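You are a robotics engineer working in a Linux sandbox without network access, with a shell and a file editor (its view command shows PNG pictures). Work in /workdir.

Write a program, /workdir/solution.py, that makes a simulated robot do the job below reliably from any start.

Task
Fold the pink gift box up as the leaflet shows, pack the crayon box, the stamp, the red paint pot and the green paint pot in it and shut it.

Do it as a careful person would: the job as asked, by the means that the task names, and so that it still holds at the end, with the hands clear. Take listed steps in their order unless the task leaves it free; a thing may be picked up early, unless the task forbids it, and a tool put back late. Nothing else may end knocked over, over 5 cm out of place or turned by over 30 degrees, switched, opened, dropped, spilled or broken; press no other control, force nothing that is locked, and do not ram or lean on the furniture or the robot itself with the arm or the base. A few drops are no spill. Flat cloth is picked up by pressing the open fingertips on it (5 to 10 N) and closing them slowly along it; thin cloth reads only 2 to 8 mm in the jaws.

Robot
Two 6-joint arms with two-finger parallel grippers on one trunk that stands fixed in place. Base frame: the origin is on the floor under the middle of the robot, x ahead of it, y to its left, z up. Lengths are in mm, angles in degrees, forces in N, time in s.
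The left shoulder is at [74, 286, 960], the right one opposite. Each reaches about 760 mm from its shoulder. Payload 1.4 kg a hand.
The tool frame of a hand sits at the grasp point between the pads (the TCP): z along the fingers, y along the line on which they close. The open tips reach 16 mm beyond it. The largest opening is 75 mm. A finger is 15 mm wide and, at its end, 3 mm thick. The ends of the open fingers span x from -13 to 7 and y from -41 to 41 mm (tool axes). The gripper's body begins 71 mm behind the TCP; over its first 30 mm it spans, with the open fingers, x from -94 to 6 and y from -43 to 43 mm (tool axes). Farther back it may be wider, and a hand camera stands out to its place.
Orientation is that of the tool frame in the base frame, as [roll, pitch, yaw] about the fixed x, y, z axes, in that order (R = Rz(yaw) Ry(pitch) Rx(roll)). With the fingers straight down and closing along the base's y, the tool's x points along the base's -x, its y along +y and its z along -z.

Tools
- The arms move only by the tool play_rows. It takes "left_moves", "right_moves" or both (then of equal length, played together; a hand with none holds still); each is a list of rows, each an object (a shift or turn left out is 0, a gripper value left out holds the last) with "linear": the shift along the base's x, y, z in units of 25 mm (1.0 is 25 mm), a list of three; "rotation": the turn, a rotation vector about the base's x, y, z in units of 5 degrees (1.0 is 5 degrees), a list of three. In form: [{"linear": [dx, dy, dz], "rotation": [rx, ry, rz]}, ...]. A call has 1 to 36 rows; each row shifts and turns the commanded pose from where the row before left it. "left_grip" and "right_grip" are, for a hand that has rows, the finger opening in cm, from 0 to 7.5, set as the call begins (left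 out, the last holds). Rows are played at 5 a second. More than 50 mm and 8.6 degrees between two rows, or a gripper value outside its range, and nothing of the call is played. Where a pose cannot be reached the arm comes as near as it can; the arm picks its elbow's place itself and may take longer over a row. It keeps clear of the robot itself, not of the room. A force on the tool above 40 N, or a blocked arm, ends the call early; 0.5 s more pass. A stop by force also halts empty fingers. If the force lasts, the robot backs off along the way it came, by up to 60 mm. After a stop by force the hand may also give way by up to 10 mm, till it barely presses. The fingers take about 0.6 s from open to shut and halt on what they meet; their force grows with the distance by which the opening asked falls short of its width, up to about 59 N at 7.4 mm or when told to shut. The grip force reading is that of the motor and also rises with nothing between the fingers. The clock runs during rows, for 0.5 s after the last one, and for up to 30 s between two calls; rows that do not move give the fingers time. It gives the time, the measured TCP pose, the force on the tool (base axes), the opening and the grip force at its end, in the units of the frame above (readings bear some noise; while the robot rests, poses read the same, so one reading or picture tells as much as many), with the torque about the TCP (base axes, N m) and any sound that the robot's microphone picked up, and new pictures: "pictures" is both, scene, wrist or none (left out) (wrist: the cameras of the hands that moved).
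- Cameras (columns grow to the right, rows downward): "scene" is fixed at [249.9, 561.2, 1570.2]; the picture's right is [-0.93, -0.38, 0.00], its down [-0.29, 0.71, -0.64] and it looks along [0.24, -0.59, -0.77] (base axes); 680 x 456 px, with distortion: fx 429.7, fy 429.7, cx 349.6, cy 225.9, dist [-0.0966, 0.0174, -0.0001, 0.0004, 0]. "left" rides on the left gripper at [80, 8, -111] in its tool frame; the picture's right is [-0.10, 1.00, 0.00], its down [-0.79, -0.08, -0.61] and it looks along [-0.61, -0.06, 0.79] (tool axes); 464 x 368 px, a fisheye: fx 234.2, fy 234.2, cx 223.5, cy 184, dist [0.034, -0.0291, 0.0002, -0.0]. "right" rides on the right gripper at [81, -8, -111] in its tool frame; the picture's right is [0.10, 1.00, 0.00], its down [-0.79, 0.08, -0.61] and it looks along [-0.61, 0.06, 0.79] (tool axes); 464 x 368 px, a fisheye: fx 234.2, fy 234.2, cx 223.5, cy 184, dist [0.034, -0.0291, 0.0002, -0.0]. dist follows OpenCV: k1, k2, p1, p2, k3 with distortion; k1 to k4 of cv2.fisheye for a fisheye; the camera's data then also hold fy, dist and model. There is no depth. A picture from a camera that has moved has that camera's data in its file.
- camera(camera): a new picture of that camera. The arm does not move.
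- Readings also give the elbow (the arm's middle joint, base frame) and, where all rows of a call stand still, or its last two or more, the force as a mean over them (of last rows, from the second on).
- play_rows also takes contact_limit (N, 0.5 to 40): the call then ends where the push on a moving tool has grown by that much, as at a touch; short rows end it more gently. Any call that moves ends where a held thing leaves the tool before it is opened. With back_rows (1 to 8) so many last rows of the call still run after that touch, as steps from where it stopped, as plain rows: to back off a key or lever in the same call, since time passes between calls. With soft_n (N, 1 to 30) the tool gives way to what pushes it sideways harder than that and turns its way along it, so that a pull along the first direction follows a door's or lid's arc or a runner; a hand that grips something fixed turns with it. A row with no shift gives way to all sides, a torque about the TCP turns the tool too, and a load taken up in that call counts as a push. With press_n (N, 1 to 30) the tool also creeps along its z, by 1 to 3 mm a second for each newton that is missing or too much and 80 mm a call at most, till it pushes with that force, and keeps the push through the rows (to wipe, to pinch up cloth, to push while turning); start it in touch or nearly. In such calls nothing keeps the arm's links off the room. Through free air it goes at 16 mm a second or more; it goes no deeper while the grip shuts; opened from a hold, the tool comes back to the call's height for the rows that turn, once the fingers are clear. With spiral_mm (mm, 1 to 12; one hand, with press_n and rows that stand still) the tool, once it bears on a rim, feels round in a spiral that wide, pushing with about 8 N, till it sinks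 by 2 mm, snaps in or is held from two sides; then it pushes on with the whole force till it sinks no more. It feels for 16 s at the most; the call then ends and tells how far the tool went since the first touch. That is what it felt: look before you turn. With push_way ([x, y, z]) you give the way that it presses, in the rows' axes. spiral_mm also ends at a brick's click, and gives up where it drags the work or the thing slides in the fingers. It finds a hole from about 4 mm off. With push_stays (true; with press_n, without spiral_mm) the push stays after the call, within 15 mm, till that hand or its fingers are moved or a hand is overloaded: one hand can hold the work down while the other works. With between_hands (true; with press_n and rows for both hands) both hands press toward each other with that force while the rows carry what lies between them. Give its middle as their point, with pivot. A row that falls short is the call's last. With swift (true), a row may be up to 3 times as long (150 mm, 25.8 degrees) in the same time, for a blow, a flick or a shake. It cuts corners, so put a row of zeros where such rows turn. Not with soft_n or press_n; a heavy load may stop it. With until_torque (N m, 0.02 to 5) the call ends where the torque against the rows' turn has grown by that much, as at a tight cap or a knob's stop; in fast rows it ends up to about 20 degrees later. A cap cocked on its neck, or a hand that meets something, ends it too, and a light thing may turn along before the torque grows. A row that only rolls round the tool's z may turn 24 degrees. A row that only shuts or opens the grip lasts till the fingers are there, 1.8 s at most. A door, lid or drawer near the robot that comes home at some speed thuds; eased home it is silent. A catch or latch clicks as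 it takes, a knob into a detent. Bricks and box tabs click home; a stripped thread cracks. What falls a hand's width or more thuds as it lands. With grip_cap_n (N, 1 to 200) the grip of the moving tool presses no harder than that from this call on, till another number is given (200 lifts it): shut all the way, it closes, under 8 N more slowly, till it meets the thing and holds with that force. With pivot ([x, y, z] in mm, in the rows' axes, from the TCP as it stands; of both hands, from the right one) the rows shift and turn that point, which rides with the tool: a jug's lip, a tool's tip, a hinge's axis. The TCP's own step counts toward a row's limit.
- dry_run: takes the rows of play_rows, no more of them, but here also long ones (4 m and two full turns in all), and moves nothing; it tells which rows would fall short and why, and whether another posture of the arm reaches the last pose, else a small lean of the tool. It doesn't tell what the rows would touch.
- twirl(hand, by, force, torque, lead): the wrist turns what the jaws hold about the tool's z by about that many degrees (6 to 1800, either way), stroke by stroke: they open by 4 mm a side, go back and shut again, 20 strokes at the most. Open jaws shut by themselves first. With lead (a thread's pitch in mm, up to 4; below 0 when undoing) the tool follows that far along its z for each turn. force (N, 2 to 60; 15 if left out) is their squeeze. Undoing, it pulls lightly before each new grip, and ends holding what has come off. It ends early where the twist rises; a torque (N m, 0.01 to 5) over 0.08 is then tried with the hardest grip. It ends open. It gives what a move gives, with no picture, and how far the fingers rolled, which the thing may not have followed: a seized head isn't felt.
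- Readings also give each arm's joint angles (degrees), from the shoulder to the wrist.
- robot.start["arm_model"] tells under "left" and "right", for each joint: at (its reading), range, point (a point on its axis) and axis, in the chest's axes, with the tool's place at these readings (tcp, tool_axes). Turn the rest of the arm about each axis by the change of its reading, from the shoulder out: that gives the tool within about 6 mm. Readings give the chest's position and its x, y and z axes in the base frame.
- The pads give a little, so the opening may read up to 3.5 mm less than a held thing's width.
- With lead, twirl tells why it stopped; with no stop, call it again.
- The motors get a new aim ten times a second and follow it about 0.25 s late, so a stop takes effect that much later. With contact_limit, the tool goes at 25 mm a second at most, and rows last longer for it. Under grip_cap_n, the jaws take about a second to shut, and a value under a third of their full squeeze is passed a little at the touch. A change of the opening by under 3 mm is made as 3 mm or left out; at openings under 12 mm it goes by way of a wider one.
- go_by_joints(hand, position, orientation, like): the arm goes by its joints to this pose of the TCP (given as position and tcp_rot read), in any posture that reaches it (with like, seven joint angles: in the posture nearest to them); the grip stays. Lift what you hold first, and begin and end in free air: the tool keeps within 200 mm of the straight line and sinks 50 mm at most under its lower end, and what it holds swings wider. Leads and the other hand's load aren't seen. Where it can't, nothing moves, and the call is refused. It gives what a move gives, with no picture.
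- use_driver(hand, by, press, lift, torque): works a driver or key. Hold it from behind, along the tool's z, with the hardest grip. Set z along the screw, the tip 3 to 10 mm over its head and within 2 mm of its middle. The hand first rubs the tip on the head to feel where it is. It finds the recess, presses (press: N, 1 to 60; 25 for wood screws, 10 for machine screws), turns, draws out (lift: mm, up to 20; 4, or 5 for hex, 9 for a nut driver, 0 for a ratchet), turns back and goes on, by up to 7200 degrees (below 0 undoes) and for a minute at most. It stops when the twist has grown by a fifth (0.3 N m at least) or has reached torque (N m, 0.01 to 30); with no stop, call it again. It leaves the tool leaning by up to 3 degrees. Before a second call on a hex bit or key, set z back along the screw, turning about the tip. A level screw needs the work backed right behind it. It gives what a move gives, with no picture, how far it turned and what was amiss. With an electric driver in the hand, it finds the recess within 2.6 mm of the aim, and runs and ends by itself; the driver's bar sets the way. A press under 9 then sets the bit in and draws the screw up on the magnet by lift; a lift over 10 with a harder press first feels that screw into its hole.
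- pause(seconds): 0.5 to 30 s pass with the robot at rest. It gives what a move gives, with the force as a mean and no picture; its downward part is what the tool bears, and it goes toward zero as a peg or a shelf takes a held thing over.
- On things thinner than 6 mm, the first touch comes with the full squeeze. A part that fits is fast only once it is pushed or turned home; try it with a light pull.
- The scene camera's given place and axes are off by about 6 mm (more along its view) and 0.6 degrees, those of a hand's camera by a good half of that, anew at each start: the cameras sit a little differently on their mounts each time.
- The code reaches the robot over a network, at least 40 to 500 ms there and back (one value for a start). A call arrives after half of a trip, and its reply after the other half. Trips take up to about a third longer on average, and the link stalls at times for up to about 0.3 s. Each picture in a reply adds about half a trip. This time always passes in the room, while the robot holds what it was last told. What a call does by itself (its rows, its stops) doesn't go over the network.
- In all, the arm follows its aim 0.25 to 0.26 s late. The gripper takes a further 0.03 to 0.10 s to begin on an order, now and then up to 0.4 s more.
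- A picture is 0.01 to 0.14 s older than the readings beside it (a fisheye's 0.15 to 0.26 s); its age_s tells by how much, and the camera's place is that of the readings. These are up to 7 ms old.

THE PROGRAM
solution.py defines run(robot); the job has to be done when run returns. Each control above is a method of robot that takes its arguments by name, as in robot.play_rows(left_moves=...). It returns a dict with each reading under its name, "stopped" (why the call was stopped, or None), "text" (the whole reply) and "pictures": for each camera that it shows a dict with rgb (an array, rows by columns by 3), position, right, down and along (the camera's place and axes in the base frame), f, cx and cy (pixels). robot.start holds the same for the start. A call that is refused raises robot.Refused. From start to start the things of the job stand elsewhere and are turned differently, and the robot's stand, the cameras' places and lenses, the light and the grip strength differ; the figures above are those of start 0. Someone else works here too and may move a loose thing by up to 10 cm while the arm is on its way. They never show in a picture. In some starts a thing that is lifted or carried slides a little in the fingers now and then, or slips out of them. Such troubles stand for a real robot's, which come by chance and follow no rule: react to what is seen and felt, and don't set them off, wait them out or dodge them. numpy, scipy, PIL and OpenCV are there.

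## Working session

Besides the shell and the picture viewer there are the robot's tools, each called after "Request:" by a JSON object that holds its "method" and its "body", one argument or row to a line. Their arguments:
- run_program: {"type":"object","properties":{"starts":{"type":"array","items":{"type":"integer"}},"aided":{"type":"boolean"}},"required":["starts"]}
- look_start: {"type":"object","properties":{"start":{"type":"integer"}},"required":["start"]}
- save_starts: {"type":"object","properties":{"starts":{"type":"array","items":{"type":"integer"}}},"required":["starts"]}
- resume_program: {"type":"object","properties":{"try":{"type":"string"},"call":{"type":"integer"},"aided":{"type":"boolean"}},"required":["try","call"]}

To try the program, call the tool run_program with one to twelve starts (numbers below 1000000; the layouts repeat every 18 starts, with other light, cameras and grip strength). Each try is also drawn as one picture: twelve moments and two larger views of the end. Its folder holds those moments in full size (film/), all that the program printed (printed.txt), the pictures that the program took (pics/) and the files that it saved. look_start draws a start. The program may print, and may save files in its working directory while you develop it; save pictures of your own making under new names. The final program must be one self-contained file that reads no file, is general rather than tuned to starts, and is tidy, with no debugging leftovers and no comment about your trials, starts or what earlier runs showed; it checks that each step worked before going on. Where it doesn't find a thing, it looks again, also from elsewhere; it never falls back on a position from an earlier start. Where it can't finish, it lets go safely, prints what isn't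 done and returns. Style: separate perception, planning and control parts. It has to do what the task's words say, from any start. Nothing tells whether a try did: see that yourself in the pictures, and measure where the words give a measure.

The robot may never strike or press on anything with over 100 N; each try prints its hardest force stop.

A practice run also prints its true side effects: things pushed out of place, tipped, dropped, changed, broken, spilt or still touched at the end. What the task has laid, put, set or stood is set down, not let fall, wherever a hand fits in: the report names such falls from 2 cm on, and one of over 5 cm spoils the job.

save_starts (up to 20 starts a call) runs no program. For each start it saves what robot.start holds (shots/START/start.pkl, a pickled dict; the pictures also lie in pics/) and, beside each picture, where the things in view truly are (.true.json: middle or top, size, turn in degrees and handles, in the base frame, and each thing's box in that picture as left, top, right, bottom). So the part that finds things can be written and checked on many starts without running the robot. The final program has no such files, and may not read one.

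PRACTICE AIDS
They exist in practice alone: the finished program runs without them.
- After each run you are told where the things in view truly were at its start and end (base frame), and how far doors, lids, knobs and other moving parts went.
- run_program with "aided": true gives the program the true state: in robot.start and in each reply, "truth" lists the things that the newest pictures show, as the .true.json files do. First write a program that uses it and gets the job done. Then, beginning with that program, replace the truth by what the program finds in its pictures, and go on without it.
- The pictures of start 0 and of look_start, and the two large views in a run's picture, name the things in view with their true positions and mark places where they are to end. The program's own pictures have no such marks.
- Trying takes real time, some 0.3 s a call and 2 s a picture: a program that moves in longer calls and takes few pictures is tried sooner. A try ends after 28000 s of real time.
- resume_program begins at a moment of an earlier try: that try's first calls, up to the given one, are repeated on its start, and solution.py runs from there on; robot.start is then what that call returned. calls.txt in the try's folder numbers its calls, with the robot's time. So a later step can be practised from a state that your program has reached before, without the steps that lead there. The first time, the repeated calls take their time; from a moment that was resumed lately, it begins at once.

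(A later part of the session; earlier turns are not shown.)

```bash
cd /workdir; ls; wc -l src/*.py dev/*.py solution.py; cat src/0_head.py
```

```text
dev
pics
runs
shots
solution.py
src
start0
   269 src/0_head.py
   399 src/1_see.py
   416 src/2_plan.py
   183 src/3_act.py
   314 src/4_job.py
    48 dev/calib.py
    31 dev/cam.py
    35 dev/colfit.py
   192 dev/core.py
    33 dev/exp_065.py
    28 dev/exp_070.py
    43 dev/fit.py
   149 dev/h.py
    46 dev/kin.py
   160 dev/lib.py
    44 dev/mock.py
    10 dev/mock2.py
    11 dev/mont.py
   256 dev/plan_057.py
   253 dev/plan_058.py
    12 dev/rd.py
     8 dev/sheet.py
   118 dev/steps.py
    11 dev/tgood.py
    17 dev/tlay.py
     8 dev/tr.py
    39 dev/tsee.py
    23 dev/where.py
    33 solution.py
  3189 total
"""Folds the pink gift box, packs the four goods into it and shuts it.

Lengths are in mm, angles in degrees, forces in N. A pose is (position, rotation matrix).
The box frame has its origin on the table under the middle of the box's floor, Y toward the
roll-over front wall and Z up. A panel's angle is 0 when flat and 90 when in its final place.
"""
import re
from collections import namedtuple
from contextlib import suppress

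import cv2
import numpy as np
from scipy.optimize import least_squares

TABLE = 740.0
CARD = 2.6
UP = np.array([0.0, 0.0, 1.0])
HANDS = ('left', 'right')


class Trouble(Exception):
    """A step of the job could not be done."""


# ======================================================================================
# Geometry: rotations, the arms, the blank and the goods
# ======================================================================================

def vec(*values):
    return np.array(values, float)


def unit(v):
    return v / (np.linalg.norm(v, axis=-1, keepdims=True) + 1e-12)


def cos_sin(angle):
    return vec(np.cos(np.radians(angle)), np.sin(np.radians(angle)))


def wrap(angle, period=360):
    return (angle + period / 2) % period - period / 2


def turn(rotation_vector):
    return cv2.Rodrigues(np.radians(np.array(rotation_vector, float)))[0]


def turn_of(rotation):
    """The rotation vector of a rotation matrix."""
    skew = (rotation - rotation.T)[[2, 0, 1], [1, 2, 0]] / 2
    sine, cosine = np.linalg.norm(skew), (np.trace(rotation) - 1) / 2
    if cosine < -0.99:
        return np.degrees(cv2.Rodrigues(rotation)[0].ravel())
    return unit(skew) * np.degrees(np.arctan2(sine, cosine))


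def rot_x(angle):
    return turn([angle, 0, 0])


def rot_y(angle):
    return turn([0, angle, 0])


def rot_z(angle):
    return turn([0, 0, angle])


JOINT_LOW = vec(-148, -88, 2, -88, 2, -118)
JOINT_HIGH = vec(173, 118, 175, 88, 178, 118)
JOINT_STIFFNESS = vec(80, 80, 80, 10, 10, 10)       # N m / rad
WRIST_TO_TCP = vec(44, 0, 166.3)


def mirror(hand):
    return 1 if hand == 'left' else -1


def other_hand(hand):
    return 'right' if hand == 'left' else 'left'


def shoulder(hand):
    return vec(60, 300 * mirror(hand), 960)


def arm_chain(q, hand):
    """A point on each joint's axis, the axes, and the tool's pose."""
    side = mirror(hand)
    frame = rot_z(-side * q[0])
    points = [shoulder(hand), shoulder(hand) + frame @ vec(20, 0, 0)]
    axes = [-side * UP] + [frame[:, 1]] * 3
    for angle, link in zip(q[1:4], (vec(0, 0, 264), vec(-60, 0, 245), vec(0, 0, 74))):
        frame = frame @ rot_y(angle)
        points.append(points[-1] + frame @ link)
    axes.append(-side * frame[:, 0])
    frame = frame @ rot_x(-side * (q[4] - 90)) @ rot_z(-side * q[5])
    axes.append(-side * frame[:, 2])
    points.append(points[-1])
    return np.array(points), np.array(axes), (points[-1] + frame @ WRIST_TO_TCP, frame)


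def forward(q, hand):
    return arm_chain(q, hand)[2]


def inverse(pose, hand):
    """Joint angles, elbow up. A pose beyond reach gives those of the stretched arm."""
    side = mirror(hand)
    wrist = pose[0] - pose[1] @ WRIST_TO_TCP - shoulder(hand)
    heading = np.degrees(np.arctan2(wrist[1], wrist[0]))
    frame, wrist = rot_z(-heading) @ pose[1], rot_z(-heading) @ wrist
    swing = -np.degrees(np.arcsin(np.clip(frame[1, 2], -1, 1)))
    pitch = np.degrees(np.arctan2(frame[0, 2], frame[2, 2])) % 360
    rest = (rot_y(pitch) @ rot_x(swing)).T @ frame
    roll = np.degrees(np.arctan2(rest[1, 0], rest[0, 0]))
    x, _, z = wrist - rot_y(pitch) @ vec(0, 0, 74) - vec(20, 0, 0)
    upper, lower = 264, np.hypot(245, 60)
    bend = np.arccos(np.clip((x * x + z * z - upper ** 2 - lower ** 2) / (2 * upper * lower), -1, 1))
    lift = np.degrees(np.arctan2(x, z) - np.arctan2(lower * np.sin(bend), upper + lower * np.cos(bend)))
    elbow = np.degrees(bend) + 13.76
    return vec(-side * heading, lift, elbow, pitch - lift - elbow, 90 - side * swing, -side * roll)


# Balls (x, y, z, radius) that enclose the hand, and the corners of the trunk's platform.
HAND_BALLS = np.array([[80, 0, -111, 22], [-75, 25, -86, 22], [-75, -25, -86, 22], [-10, 40, -75, 22],
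                       [-10, -40, -75, 22], [-44, 0, -130, 35], [-44, 0, -170, 45], [0, 0, 0, 12]])
PLATFORM = vec(-65, -430, 780), vec(160, 430, 852)


def joint_margin(pose, hand):
    """Degrees left to the nearest joint limit or a stretched elbow, or mm left to the trunk."""
    q, balls = inverse(pose, hand), pose[0] + HAND_BALLS[:, :3] @ pose[1].T
    clearance = np.linalg.norm(balls - np.clip(balls, *PLATFORM), axis=1) - HAND_BALLS[:, 3]
    return min((q - JOINT_LOW).min(), (JOINT_HIGH - q).min(), q[2] - 24, clearance.min())


def lever_arms(q, hand, point):
    """How the point moves (m) for each radian of each joint."""
    points, axes, _ = arm_chain(q, hand)
    return np.cross(axes, point - points) / 1000


def gravity_torques(q, hand):
    points, axes, (_, frame) = arm_chain(q, hand)
    centres = [(points[1] + points[2]) / 2, (points[2] + points[3]) / 2, (points[3] + points[4]) / 2,
               points[4] + frame @ vec(0, 0, 15), points[4] + frame @ vec(12, 0, 75)]
    torques = np.zeros(6)
    for link, (mass, centre) in enumerate(zip((1.5, 1.0, 0.45, 0.4, 0.7), centres), 2):
        torques[:link] -= 9.81e-3 * mass * np.cross(axes, centre - points)[:link, 2]
    return torques


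# Hinges: parent, a point on the crease and the direction away from the parent, all in the flat blank.
# Names ending in - and + lie toward -X and +X.
HINGES = {
    'front': (None, (0, 76.5), (0, 1)),
    'top': ('front', (0, 121.3), (0, 1)),
    'inner': ('top', (0, 128.4), (0, 1)),
    'back': (None, (0, -76.6), (0, -1)),
    'lid': ('back', (0, -121.6), (0, -1)),
    'flap': ('lid', (0, -264.7), (0, -1)),
    'side-': (None, (-86.5, 0), (-1, 0)),
    'side+': (None, (86.5, 0), (1, 0)),
    'front ear-': ('side-', (-109, 73.3), (0, 1)),
    'front ear+': ('side+', (109, 73.3), (0, 1)),
    'back ear-': ('side-', (-109, -73.3), (0, -1)),
    'back ear+': ('side+', (109, -73.3), (0, -1)),
    'wing-': ('lid', (-82, -205), (-1, 0)),
    'wing+': ('lid', (82, -205), (1, 0)),
}
PANELS = list(HINGES)


def blank_pieces():
    """Convex pieces of the blank: panel, corners, and for each edge c (cut), f (fold) or - (unused)."""
    def across(wide, y0, narrow, y1):
        return [(wide, y0), (narrow, y1), (-narrow, y1), (-wide, y0)]

    pieces = [(None, across(86.5, -76.6, 86.5, 76.5), 'ffff'),
              ('front', across(88, 76.5, 88, 121.3), 'cfc-'),
              ('top', across(86, 121.3, 84, 128.4), '----'),
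              ('inner', across(83.7, 128.4, 81.5, 170.2), 'cccf'),
              ('back', across(87, -76.6, 87, -121.6), 'cfc-'),
              ('lid', across(82, -121.6, 82, -264.7), 'fff-'),
              ('flap', across(77, -264.7, 65, -300.5), 'ccc-')]
    halves = [('inner', [(30, 170.2), (32, 173.2), (63, 173.2), (65, 170.2)], '-c--'),
              ('side', [(86.5, -73.3), (131.8, -73.3), (131.8, 73.3), (86.5, 73.3)], 'fcf-'),
              ('front ear', [(89.5, 73.3), (129.5, 73.3), (129.5, 112), (119.5, 130.4), (89.5, 130.4)], '-cccc'),
              ('back ear', [(89.5, -73.3), (129.5, -73.3), (129.5, -106.5), (119.5, -125.3), (89.5, -125.3)],
               '-cccc'),
              ('wing', [(82, -128), (95, -132.5), (104, -141.5), (118.8, -167), (118.8, -243), (82, -256)],
               'ccccc-')]
    for name, corners, kinds in halves:
        for sign, mark in ((-1, '-'), (1, '+')):
            pieces.append((name if name in HINGES else name + mark, [(sign * x, y) for x, y in corners], kinds))
    return pieces


def panel_frames(angles):
    """For the floor and then each panel, the rotation and shift from the flat blank into the box frame."""
    frames = {None: (np.eye(3), UP * CARD / 2)}
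    for (name, (parent, point, out)), angle in zip(HINGES.items(), angles):
        point, fold = vec(*point, 0), turn(angle * vec(out[1], -out[0], 0))
        rotation, shift = frames[parent]
        frames[name] = (rotation @ fold, shift + rotation @ (point - fold @ point))
    return np.array([f[0] for f in frames.values()]), np.array([f[1] for f in frames.values()])


def panel_point(name, flat, angles):
    """Where a point of the flat blank lies in the box frame, given some panels' angles by name."""
    rotations, shifts = panel_frames([angles.get(panel, 0) for panel in PANELS])
    index = PANELS.index(name) + 1
    return rotations[index] @ vec(*flat) + shifts[index]


class Blank:
    """Points along the blank's edges, and the pieces that can hide them."""

    def __init__(self):
        index = {name: i for i, name in enumerate([None] + PANELS)}
        pieces = blank_pieces()
        self.piece_frame = np.array([index[piece[0]] for piece in pieces])
        self.borders = np.zeros((len(pieces), 6, 3))
        samples = []
        for i, (name, corners, kinds) in enumerate(pieces):
            corners = np.array(corners, float)
            for k, (a, b) in enumerate(zip(corners, np.roll(corners, -1, 0))):
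                length, along = np.linalg.norm(b - a), unit(b - a)
                out = vec(along[1], -along[0])
                out *= np.sign(out @ (a - corners.mean(0)))
                self.borders[i, k] = [*out, out @ a]
                if kinds[k] != '-' and length > 10:
                    for s in np.linspace(4, length - 4, max(1, int(length / 6))):
                        samples.append([index[name], *(a + s * along), *out, kinds[k] == 'c', 0])
        samples += [[0, sign * x, 69, 0, 1, 1, 1] for sign in (-1, 1) for x in range(33, 64, 5)]
        samples = np.array(samples)
        self.frame = samples[:, 0].astype(int)
        self.point = np.pad(samples[:, 1:3], ((0, 0), (0, 1)))
        self.out = np.pad(samples[:, 3:5], ((0, 0), (0, 1)))
        self.cut, self.slot = samples[:, 5] > 0, samples[:, 6] > 0
        carried = np.zeros((len(index), len(PANELS)), bool)
        for j, name in enumerate(PANELS):
            carried[j + 1] = carried[index[HINGES[name][0]]]
            carried[j + 1, j] = True
        self.rides_on = carried[self.frame]

    def first_hit(self, rotations, shifts, eye, targets):
        """Where the ray from the eye to each target first meets the card, as a share of its length."""
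        rotations, shifts = rotations[self.piece_frame], shifts[self.piece_frame]
        start = np.einsum('pij,pi->pj', rotations, eye - shifts)
        ray = (targets - eye) @ rotations
        share = -start[:, None, 2] / (ray[..., 2] + 1e-9)
        hit = start[:, None, :2] + share[..., None] * ray[..., :2]
        outside = hit @ self.borders[..., :2].transpose(0, 2, 1) - self.borders[:, None, :, 2]
        return np.where((outside.max(-1) <= 0.3) & (share > 0), share, np.inf).min(0)


BLANK = Blank()

# What is packed, in this order: its size, the turn after which it looks the same (0 if round), the colours of its
# top's rim and middle, the fingertips' height on it, the hand's lean toward its camera and its place in the box.
Good = namedtuple('Good', 'length width height period rim middle grip lean place')
GOODS = {'green paint pot': Good(38, 38, 31, 0, 'green', 'white', 12, 15, (-49, 27)),
         'stamp': Good(40, 40, 21, 90, 'wood', 'red', 6, 15, (0, 27)),
         'red paint pot': Good(38, 38, 31, 0, 'red', 'white', 12, 15, (49, 27)),
         'crayon box': Good(95, 52, 18, 180, 'yellow', 'yellow', 5, 0, (0, -33))}
BOARD = 8.0
```

```bash
cd /workdir; cat src/1_see.py
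```

```text
# ======================================================================================
# Perception
# ======================================================================================

FINGERTIP = vec(7, 2, 16)       # the corner of a finger that its camera sees; y is counted from the pad


def camera_mount(hand):
    side = mirror(hand)
    u, _, v = np.linalg.svd(np.array([[-0.098 * side, -0.787, -0.609], [0.995, -0.078 * side, -0.06 * side],
                                      [0, -0.612, 0.791]]))
    return vec(80, 8 * side, -111), u @ v


def sample(image, pixels, outside=np.nan):
    """The image's values at these pixels."""
    flat = pixels.reshape(-1, 2).astype(np.float32)
    padded = np.pad(flat, ((0, -len(flat) % 512 or 512), (0, 0))).reshape(-1, 512, 2)
    values = cv2.remap(image, padded, None, cv2.INTER_LINEAR, borderMode=cv2.BORDER_CONSTANT,
                       borderValue=(outside,) * 3)
    return values.reshape(-1, *image.shape[2:])[:len(flat)].reshape(*pixels.shape[:-1], *image.shape[2:])


def disc(size):
    return cv2.getStructuringElement(cv2.MORPH_ELLIPSE, (size, size))


class View:
    """One picture, with its lens, its place and the colour measures that are read from it."""

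    def __init__(self, picture):
        self.fisheye = picture['model'] == 'fisheye'
        self.k = np.array(picture['dist'], float)
        self.focal, self.centre = vec(picture['f'], picture['fy']), vec(picture['cx'], picture['cy'])
        u, _, v = np.linalg.svd(np.column_stack([picture['right'], picture['down'], picture['along']]))
        self.eye, self.axes = np.array(picture['position'], float), u @ v
        self.rgb = cv2.GaussianBlur(np.asarray(picture['rgb'], np.float32), (0, 0), 0.7)
        self.value = self.rgb.max(-1)
        magenta = self.rgb[..., 0] + self.rgb[..., 2] - 2 * self.rgb[..., 1]
        smooth = cv2.GaussianBlur(magenta, (0, 0), 1.2)
        grey = (smooth > -0.08 * self.value - 3) & (smooth < 0.24 * self.value + 5)
        dark = (grey & (self.value < 0.42 * np.percentile(self.value, 90))).astype(np.uint8)
        robot = cv2.dilate(cv2.morphologyEx(dark, cv2.MORPH_OPEN, disc(9)), disc(17)) & dark
        self.hidden = cv2.dilate(robot, disc(5)) > 0
        self.magenta = np.where(self.hidden, np.nan, magenta).astype(np.float32)
        pink = np.clip((magenta / (self.value + 60) - 0.04) / 0.08, 0, 1)
        self.pink = cv2.GaussianBlur(np.where(self.hidden, 0, 2 * pink - 1).astype(np.float32), (0, 0), 2)

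    def lens(self, points):
        """Pixels of points given in the camera's axes."""
        k = self.k
        if self.fisheye:
            radius = np.hypot(points[..., 0], points[..., 1]) + 1e-9
            angle = np.arctan2(radius, points[..., 2])
            bent = np.where(angle > 1.3, 9, angle * np.polyval([*k[::-1], 1], angle * angle))
            return points[..., :2] * (bent / radius)[..., None] * self.focal + self.centre
        flat = points[..., :2] / np.maximum(points[..., 2:], 1e-3)
        square = np.minimum((flat * flat).sum(-1, keepdims=True), 2.0)
        return flat * np.polyval([k[4], k[1], k[0], 1], square) * self.focal + self.centre

    def project(self, points):
        return self.lens((points - self.eye) @ self.axes)


def fingertip_error(view, hand, gap):
    """How far the fingertips lie from where the camera's given mount puts them, or None if unclear."""
    place, axes = camera_mount(hand)
    tips = np.array([FINGERTIP * [1, side, 1] + [0, side * gap / 2, 0] for side in (-1, 1)])
    found = []
    for x0, y0 in view.lens((tips - place) @ axes).round().astype(int) - [30, 22]:
        patch = cv2.resize(view.value[y0:y0 + 56, x0:x0 + 60], None, fx=4, fy=4, interpolation=cv2.INTER_CUBIC)
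        finger, ground = np.percentile(patch[-30:], 12), np.median(patch[:60])
        labels = cv2.connectedComponents((patch < (finger + ground) / 2).astype(np.uint8))[1]
        if ground - finger < 60 or not labels[-1].any():
            return None
        rows, columns = np.nonzero(labels == np.bincount(labels[-1][labels[-1] > 0]).argmax())
        top = rows.min()
        if top < 4 or np.ptp(columns[rows < top + 24]) > 50:
            return None
        found.append([x0 + (columns[rows < top + 10].mean() + 0.5) / 4 - 0.5, y0 + (top + 0.5) / 4 - 0.5])
    fit = least_squares(lambda shift: (view.lens((tips + shift - place) @ axes) - found).ravel(), np.zeros(3))
    return fit.x if abs(fit.fun).max() < 1 and np.linalg.norm(fit.x) < 16 else None


# Spread of an arm's errors: joint zeros, tool pose, give under torque, backlash, pose of the arm's foot.
ARM_SPREAD = np.array([[1, 1, 1, 3, 3, 3], [4, 4, 4, 0.5, 0.5, 0.5], [0.01, 0.1, 0.2, 0.5, 0.5, 0.5],
                       [0.01, 0.01, 0.01, 0.2, 0.3, 0.3], [8, 8, 8, 0.6, 0.6, 0.6]])


def erring_pose(errors, q, hand, torques):
    """The true pose of the frame that carries the camera, given the arm's errors."""
    zeros, tool, give, backlash, foot = errors.reshape(5, 6) * ARM_SPREAD
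    position, rotation = forward(q + zeros + give * torques + backlash * np.tanh(torques / 0.05), hand)
    base, tilt = shoulder(hand) - 60 * UP, turn(foot[3:])
    return base + tilt @ (position + rotation @ tool[:3] - base) + foot[:3], tilt @ rotation @ turn(tool[3:])


class Outline:
    """The edges of the box that a view should show: steps from pink to not pink, and cut edges on pink."""

    def __init__(self, view, box, angles, chosen):
        rotations, shifts = panel_frames(angles)
        self.origin = vec(box[0], box[1], TABLE)
        self.rotations, self.shifts = rot_z(box[2]) @ rotations, shifts @ rot_z(box[2]).T + self.origin
        frames = self.rotations[BLANK.frame[chosen]]
        point = np.einsum('nij,nj->ni', frames, BLANK.point[chosen]) + self.shifts[BLANK.frame[chosen]]
        out, face, slot = np.einsum('nij,nj->ni', frames, BLANK.out[chosen]), frames[..., 2], BLANK.slot[chosen]
        distance = np.linalg.norm(view.eye - point, axis=1)
        toward, along = (view.eye - point) / distance[:, None], np.cross(face, out)
        across = unit(np.cross(along, toward))
        width = np.where(slot, 5 * abs((out * across).sum(1)), CARD * abs((face * across).sum(1)))
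        beside = across * (width / 2 + 2.5 * distance / view.focal[0])[:, None]
        hits = BLANK.first_hit(self.rotations, self.shifts, view.eye,
                               np.vstack([point, point - beside, point + beside])).reshape(3, -1)
        before, behind = np.isfinite(hits[1]), np.isfinite(hits[2])
        cut_shows = BLANK.cut[chosen] & ((toward * out).sum(1) > 0.15) | slot
        step = (before != behind) & (abs((along * toward).sum(1)) < 0.93)
        line = before & behind & cut_shows & (width * view.focal[0] / distance > 1.3)
        keep = (step | line) & (hits[0] > 1 - 4 / distance)
        across *= np.where(before, 1, -1)[:, None]
        point += across * (width * np.where(line, 0, np.where(cut_shows, -0.17, 0.5)))[:, None]
        self.point, self.across, self.line = point[keep], across[keep], line[keep]
        self.rides_on = BLANK.rides_on[chosen][keep]
        self.pixel = view.project(self.point)
        tangent = unit(view.project(self.point + along[keep]) - self.pixel)
        self.normal = tangent[:, ::-1] * [1, -1]
        self.scale = ((view.project(self.point + self.across) - self.pixel) * self.normal).sum(1)
        self.normal *= np.sign(self.scale)[:, None]
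        self.scale = abs(self.scale)
        self.width = width[keep] * self.scale

    def measure(self, view, span):
        """Per point: how far off (pixels) the best edge within span lies, if there is one, and if it is in sight."""
        span = np.broadcast_to(span, len(self.point))
        offsets = np.arange(-np.ceil(span.max(initial=1)), np.ceil(span.max(initial=1)) + 0.1, 0.5)
        centre = self.pixel[:, None] + self.normal[:, None] * offsets[:, None]
        reach = (self.normal * np.where(self.line, self.width / 2 + 2.2, 2)[:, None])[:, None]
        near, middle, far = (sample(view.magenta, centre + k * reach) for k in (-1, 0, 1))
        rim, line = np.minimum(near, far), self.line[:, None]
        response = np.where(line, (near + far) / 2 - middle, near - far)
        clear = np.where(line, (rim > 15) & (rim - middle > 0.2 * (rim + 20)),
                         (near > 12) & (near - far > 0.45 * (abs(near) + abs(far) + 20)))
        away = abs(offsets) / span[:, None]
        merit = np.where(clear & (away <= 1), response * (1 - 0.4 * away ** 2), 0)
        best = merit.argmax(1)
        peak = np.where(clear & (abs(offsets - offsets[best][:, None]) < 2.1), response, 0)
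        weight = np.maximum(peak - 0.7 * peak.max(1, keepdims=True), 0)
        return (weight @ offsets / (weight.sum(1) + 1e-9), merit.max(1) > 0,
                np.isfinite(response[:, len(offsets) // 2]))

    def slopes(self, view):
        """How each point's pixel moves with the camera's pose, and with the box's pose and its angles."""
        def about(origin):
            return np.radians(np.cross(self.point - origin, self.across))

        columns = [self.across[:, 0], self.across[:, 1], about(self.origin)[:, 2]]
        for j, (_, point, out) in enumerate(HINGES.values()):
            rotation = self.rotations[j + 1]
            swing = about(rotation @ vec(*point, 0) + self.shifts[j + 1]) @ rotation @ vec(out[1], -out[0], 0)
            columns.append(swing * self.rides_on[:, j])
        scale = self.scale[:, None]
        return -np.hstack([self.across, about(view.eye)]) * scale, np.column_stack(columns) * scale


def search_box(view, box, angles, reach, swing, fine=False):
    """The box's place within reach and swing that best parts pink from not pink, and how well it does."""
    outline = Outline(view, box, angles, slice(None, None, 2))
    point, across = outline.point[~outline.line] - outline.origin, outline.across[~outline.line]
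    step = 4 if fine else 10
    grid = np.arange(-np.ceil(reach / step), np.ceil(reach / step) + 1) * step
    shifts = np.stack(np.meshgrid(grid, grid, [0]), -1).reshape(-1, 1, 3)
    best = (-np.inf, box)
    for yaw in np.arange(-np.ceil(swing * 3 / step), np.ceil(swing * 3 / step) + 1) * step / 3:
        inside, outside = (
            sample(view.pink, view.project((point + k * step * across) @ rot_z(yaw).T + outline.origin + shifts), 0)
            for k in (-1, 1))
        score = (np.minimum(inside, -outside) + 0.5 * (inside - outside)).sum(1) / (2 * len(point))
        score -= 0.02 * ((shifts[:, 0] ** 2).sum(1) / reach ** 2 + (yaw / swing) ** 2)
        if score.max() > best[0]:
            best = (score.max(), box + [*shifts[score.argmax(), 0, :2], yaw])
    return best if fine else search_box(view, best[1], angles, 10, 3, True)


class Estimate:
    """A Kalman filter over both arms' errors, the box's place (x, y, yaw) and its panels' angles."""

    ARM = {'left': slice(0, 30), 'right': slice(30, 60)}
    BOX, ANGLES, SHAPE, SLOP = slice(60, 63), slice(63, 77), slice(60, 77), slice(77, 83)

    def __init__(self):
        self.mean = np.zeros(83)
        self.cov = np.diag(np.r_[np.ones(60), 400, 400, 16, np.full(14, 0.1), np.ones(6)])
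        self.tip_errors = {hand: [] for hand in HANDS}
        self.unsure = {}

    @property
    def box(self):
        return self.mean[self.BOX].copy()

    def box_frame(self):
        return vec(*self.box[:2], TABLE), rot_z(self.box[2])

    def angle(self, name):
        return self.mean[self.ANGLES][PANELS.index(name)]

    def tool_pose(self, q, hand):
        position, rotation = erring_pose(self.mean[self.ARM[hand]], q, hand, gravity_torques(q, hand))
        return position + rotation @ np.median(self.tip_errors[hand] or [np.zeros(3)], 0), rotation

    def _reset(self, index, value, spread):
        self.mean[index], self.cov[index, :], self.cov[:, index] = value, 0, 0
        self.cov[index, index] = spread ** 2

    def box_moved(self, spread, to=None):
        """The box may have shifted by about this much, from where it was or from where it was taken to."""
        if to is not None:
            self.mean[self.BOX] = to
        self.cov[self.BOX, self.BOX] += np.diag([spread, spread, spread / 3]) ** 2

    def panel_moved(self, name, guess, low=None, high=None, spread=4):
        """The panel should now stand at about guess; with low and high, the next views search that range."""
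        self._reset(63 + PANELS.index(name), guess, spread)
        if low is not None:
            self.unsure[name,] = np.arange(low, high + 1, 2.0)[:, None]

    def panels_moved(self, names, choices):
        """These panels stand at one of these sets of angles, most likely the first. The next views choose."""
        for name, guess in zip(names, choices[0]):
            self.panel_moved(name, guess)
        self.unsure[names] = np.array(choices, float)

    def _place_camera(self, view, state, q, hand, torques):
        """Puts the view where this state has it, and tells how its pose changes with the arm's errors."""
        place, axes = camera_mount(hand)

        def camera(errors):
            position, rotation = erring_pose(errors, q, hand, torques)
            return position + rotation @ place, rotation @ axes

        errors = state[self.ARM[hand]]
        eye, frame = camera(errors)
        view.eye, view.axes = eye + state[self.SLOP][:3], turn(state[self.SLOP][3:]) @ frame
        nudged = [camera(errors + 0.01 * nudge) for nudge in np.eye(30)]
        return np.array([[*(e - eye), *turn_of(f @ frame.T)] for e, f in nudged]).T / 0.01

    def locate(self, view, hand, q):
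        """Puts a hand camera's view where the arm's estimated errors have it."""
        self._place_camera(view, self.mean * (np.arange(83) < 77), q, hand, gravity_torques(q, hand))
        return view

    def _fit(self, view, state, arm, chosen, spans):
        """Moves the state until the chosen edges fit the view. Gives it with its covariance."""
        prior = np.linalg.inv(self.cov)
        for span in spans:
            camera_slopes = self._place_camera(view, state, *arm)
            outline = Outline(view, state[self.BOX], state[self.ANGLES], chosen)
            error, found, _ = outline.measure(view, span)
            by_camera, by_shape = outline.slopes(view)
            slopes = np.zeros((len(error), len(state)))
            slopes[:, self.ARM[arm[1]]], slopes[:, self.SLOP] = by_camera @ camera_slopes, by_camera
            slopes[:, self.SHAPE] = by_shape
            step = np.zeros(len(state))
            for loose in (span, span / 2.5, span / 5):
                misfit = (error - slopes @ step) / max(loose, 0.8)
                weight = found / (1 + misfit ** 2) ** 2 / (1 + outline.scale ** 2 + (span / 4) ** 2)
                information = prior + slopes.T @ (slopes * weight[:, None])
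                step = np.linalg.solve(information, slopes.T @ (weight * error) - prior @ (state - self.mean))
            state = state + step
        self._place_camera(view, state, *arm)
        return state, np.linalg.inv(information)

    @staticmethod
    def _support(view, box, angles, chosen, span):
        """How many of the chosen edge points are found, and how many are in sight."""
        error, found, in_sight = Outline(view, box, angles, chosen).measure(view, span)
        return (found * in_sight * (1 - 0.5 * (error / span) ** 2)).sum(), in_sight.sum()

    def _scan(self, view, state, names):
        """The best supported choice of angles for some panels, or None where the view doesn't show them."""
        index = [PANELS.index(name) for name in names]
        angles, guess, best = state[self.ANGLES].copy(), self.mean[self.ANGLES][index], (3.0, None)
        for choice in self.unsure[names]:
            angles[index] = choice
            found, in_sight = self._support(view, state[self.BOX], angles, BLANK.rides_on[:, index].any(1), 3.0)
            score = found - 0.3 * in_sight - abs(choice - guess).max() / 30
            if score > best[0]:
                best = (score, choice)
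        return best[1]

    def _steady(self):
        return ~BLANK.rides_on[:, [PANELS.index(name) for names in self.unsure for name in names]].any(1)

    def _match(self, view, arm):
        """The state that fits the view's steady edges, and the share of them that it explains."""
        state, own = self.mean.copy(), self.ARM[arm[1]]
        camera_slopes = self._place_camera(view, state, *arm)
        doubt = np.sqrt(np.diag(camera_slopes @ self.cov[own, own] @ camera_slopes.T)[3:].sum() * 25
                        + np.diag(self.cov)[self.BOX] @ [0.5, 0.5, 4])
        spans = (10, 6, 4, 3)
        if doubt > 6:
            state[self.BOX] = search_box(view, self.box, state[self.ANGLES], min(3 * doubt, 140), min(doubt, 30))[1]
            spans = (22, 16, 12) + spans
        state, _ = self._fit(view, state, arm, self._steady(), spans)
        found, in_sight = self._support(view, state[self.BOX], state[self.ANGLES], self._steady(), 2.5)
        self.quality = (found, in_sight, doubt)
        return state, found / max(in_sight, 30)

    def absorb(self, view, hand, q, gap):
        """Takes in a hand camera's view. False, with the box left where it was, if the view does not show it."""
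        tip_error = fingertip_error(view, hand, gap) if gap > 45 else None
        if tip_error is not None:
            self.tip_errors[hand].append(tip_error)
        for i, spread in enumerate((0.6, 0.6, 0.6, 0.12, 0.12, 0.12)):
            self._reset(77 + i, 0, spread)
        arm, cov = (q, hand, gravity_torques(q, hand)), self.cov.copy()
        state, share = self._match(view, arm)
        if share < 0.6:
            self.box_moved(35)
            elsewhere, its_share = self._match(view, arm)
            if its_share > max(0.65, share + 0.15):
                state, share = elsewhere, its_share
            else:
                self.cov = cov
        if share < 0.45:
            return False
        self._place_camera(view, state, *arm)
        for names in sorted(self.unsure, key=lambda names: PANELS.index(names[0])):
            choice = self._scan(view, state, names)
            if choice is not None:
                del self.unsure[names]
                for name, angle in zip(names, choice):
                    state[63 + PANELS.index(name)] = angle
                    self.panel_moved(name, angle)
        self.mean, self.cov = self._fit(view, state, arm, self._steady(), (4, 3, 3))
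        drift = np.r_[np.zeros(63), np.full(14, 0.1), np.zeros(6)]
        drift[self.ARM[hand]][:6] = (0.04 / ARM_SPREAD[0]) ** 2
        self.cov += np.diag(drift)
        return True


def plan_view(view, image, xs, ys, height, outside=0):
    """The image as it lies on a level plane this far above the table, with rows along x and columns along y."""
    x, y = np.meshgrid(xs, ys, indexing='ij')
    return sample(image, view.project(np.stack([x, y, np.full(x.shape, TABLE + height)], -1)), outside)


def table_edge(scene):
    """The x of the table's near edge: where the top's colour begins."""
    xs, ys = np.arange(150, 560, 3.0), np.arange(-100, 600, 5.0)
    colours = np.log(plan_view(scene, scene.rgb, xs, ys, 0) + 8)
    top = np.median(colours[(plan_view(scene, scene.magenta, xs, ys, 0) < -8) & (xs[:, None] > 340)], 0)
    shade = (colours - top).mean(-1)
    alike = (np.linalg.norm(colours - top - shade[..., None], axis=-1) < 0.06) & (abs(shade) < 0.5)
    share = cv2.morphologyEx(alike.astype(np.uint8), cv2.MORPH_OPEN, disc(5)).mean(1)
    return xs[np.argmax(share > 0.05)]


# Hue and how far it may be off, least and most saturation.
COLOURS = {'red': (0, 16, 0.5, 1), 'green': (130, 42, 0.36, 1), 'yellow': (51, 14, 0.42, 1),
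           'wood': (28, 19, 0.17, 0.64), 'white': (0, 180, 0, 0.3)}


def coloured(view, name):
    """For each pixel, how surely it shows this colour on a face that is turned up to the light."""
    hue, saturation, value = cv2.split(cv2.cvtColor(view.rgb, cv2.COLOR_RGB2HSV))
    middle, off, least, most = COLOURS[name]
    lit = {'green': 0.2, 'red': 0.4}.get(name, 0.6) * np.percentile(value, 90)
    return ((abs(wrap(hue - middle)) <= off) & (saturation >= least) & (saturation <= most)) * np.minimum(
        value / lit, 1).astype(np.float32) ** 2


def find_good(view, good, near, reach):
    """The foot and the yaw of a thing within reach of a place and at its level, or None."""
    step = 1.5 if reach < 100 else 2.5
    half = int((good.length / 2 + 20) / step)
    grid = np.arange(-half - int(reach / step), half + int(reach / step) + 1) * step
    rim, middle = (plan_view(view, coloured(view, name), near[0] + grid, near[1] + grid, near[2] + good.height)
                   for name in (good.rim, good.middle))
    x, y = np.mgrid[-half:half + 1, -half:half + 1] * step

    def share(image, zone):
        return cv2.matchTemplate(image, (zone / zone.sum()).astype(np.float32), cv2.TM_CCORR)

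    best = (0.85, None)
    for yaw in range(0, good.period or 1, 3 if reach < 100 else 10):
        along, across = (abs(x * axis[0] + y * axis[1]) for axis in (cos_sin(yaw), cos_sin(yaw + 90)))
        depth = np.minimum(good.length / 2 - along, good.width / 2 - across)
        band, core = 6, 13
        if not good.period:
            depth, band, core = good.width / 2 - np.hypot(x, y), 4, 4.5
        on_rim, in_middle = share(rim, (depth >= 0) & (depth < band)), share(middle, depth >= core)
        score = (on_rim + in_middle - 0.6 * share(rim, (depth < 0) & (depth > -6))) * (np.minimum(on_rim, in_middle) > 0.3)
        if score.max() > best[0]:
            i, j = np.unravel_index(score.argmax(), score.shape)
            best = (score.max(), (near + [grid[i + half], grid[j + half], 0], yaw))
    find_good.score = best[0]
    return best[1]
```

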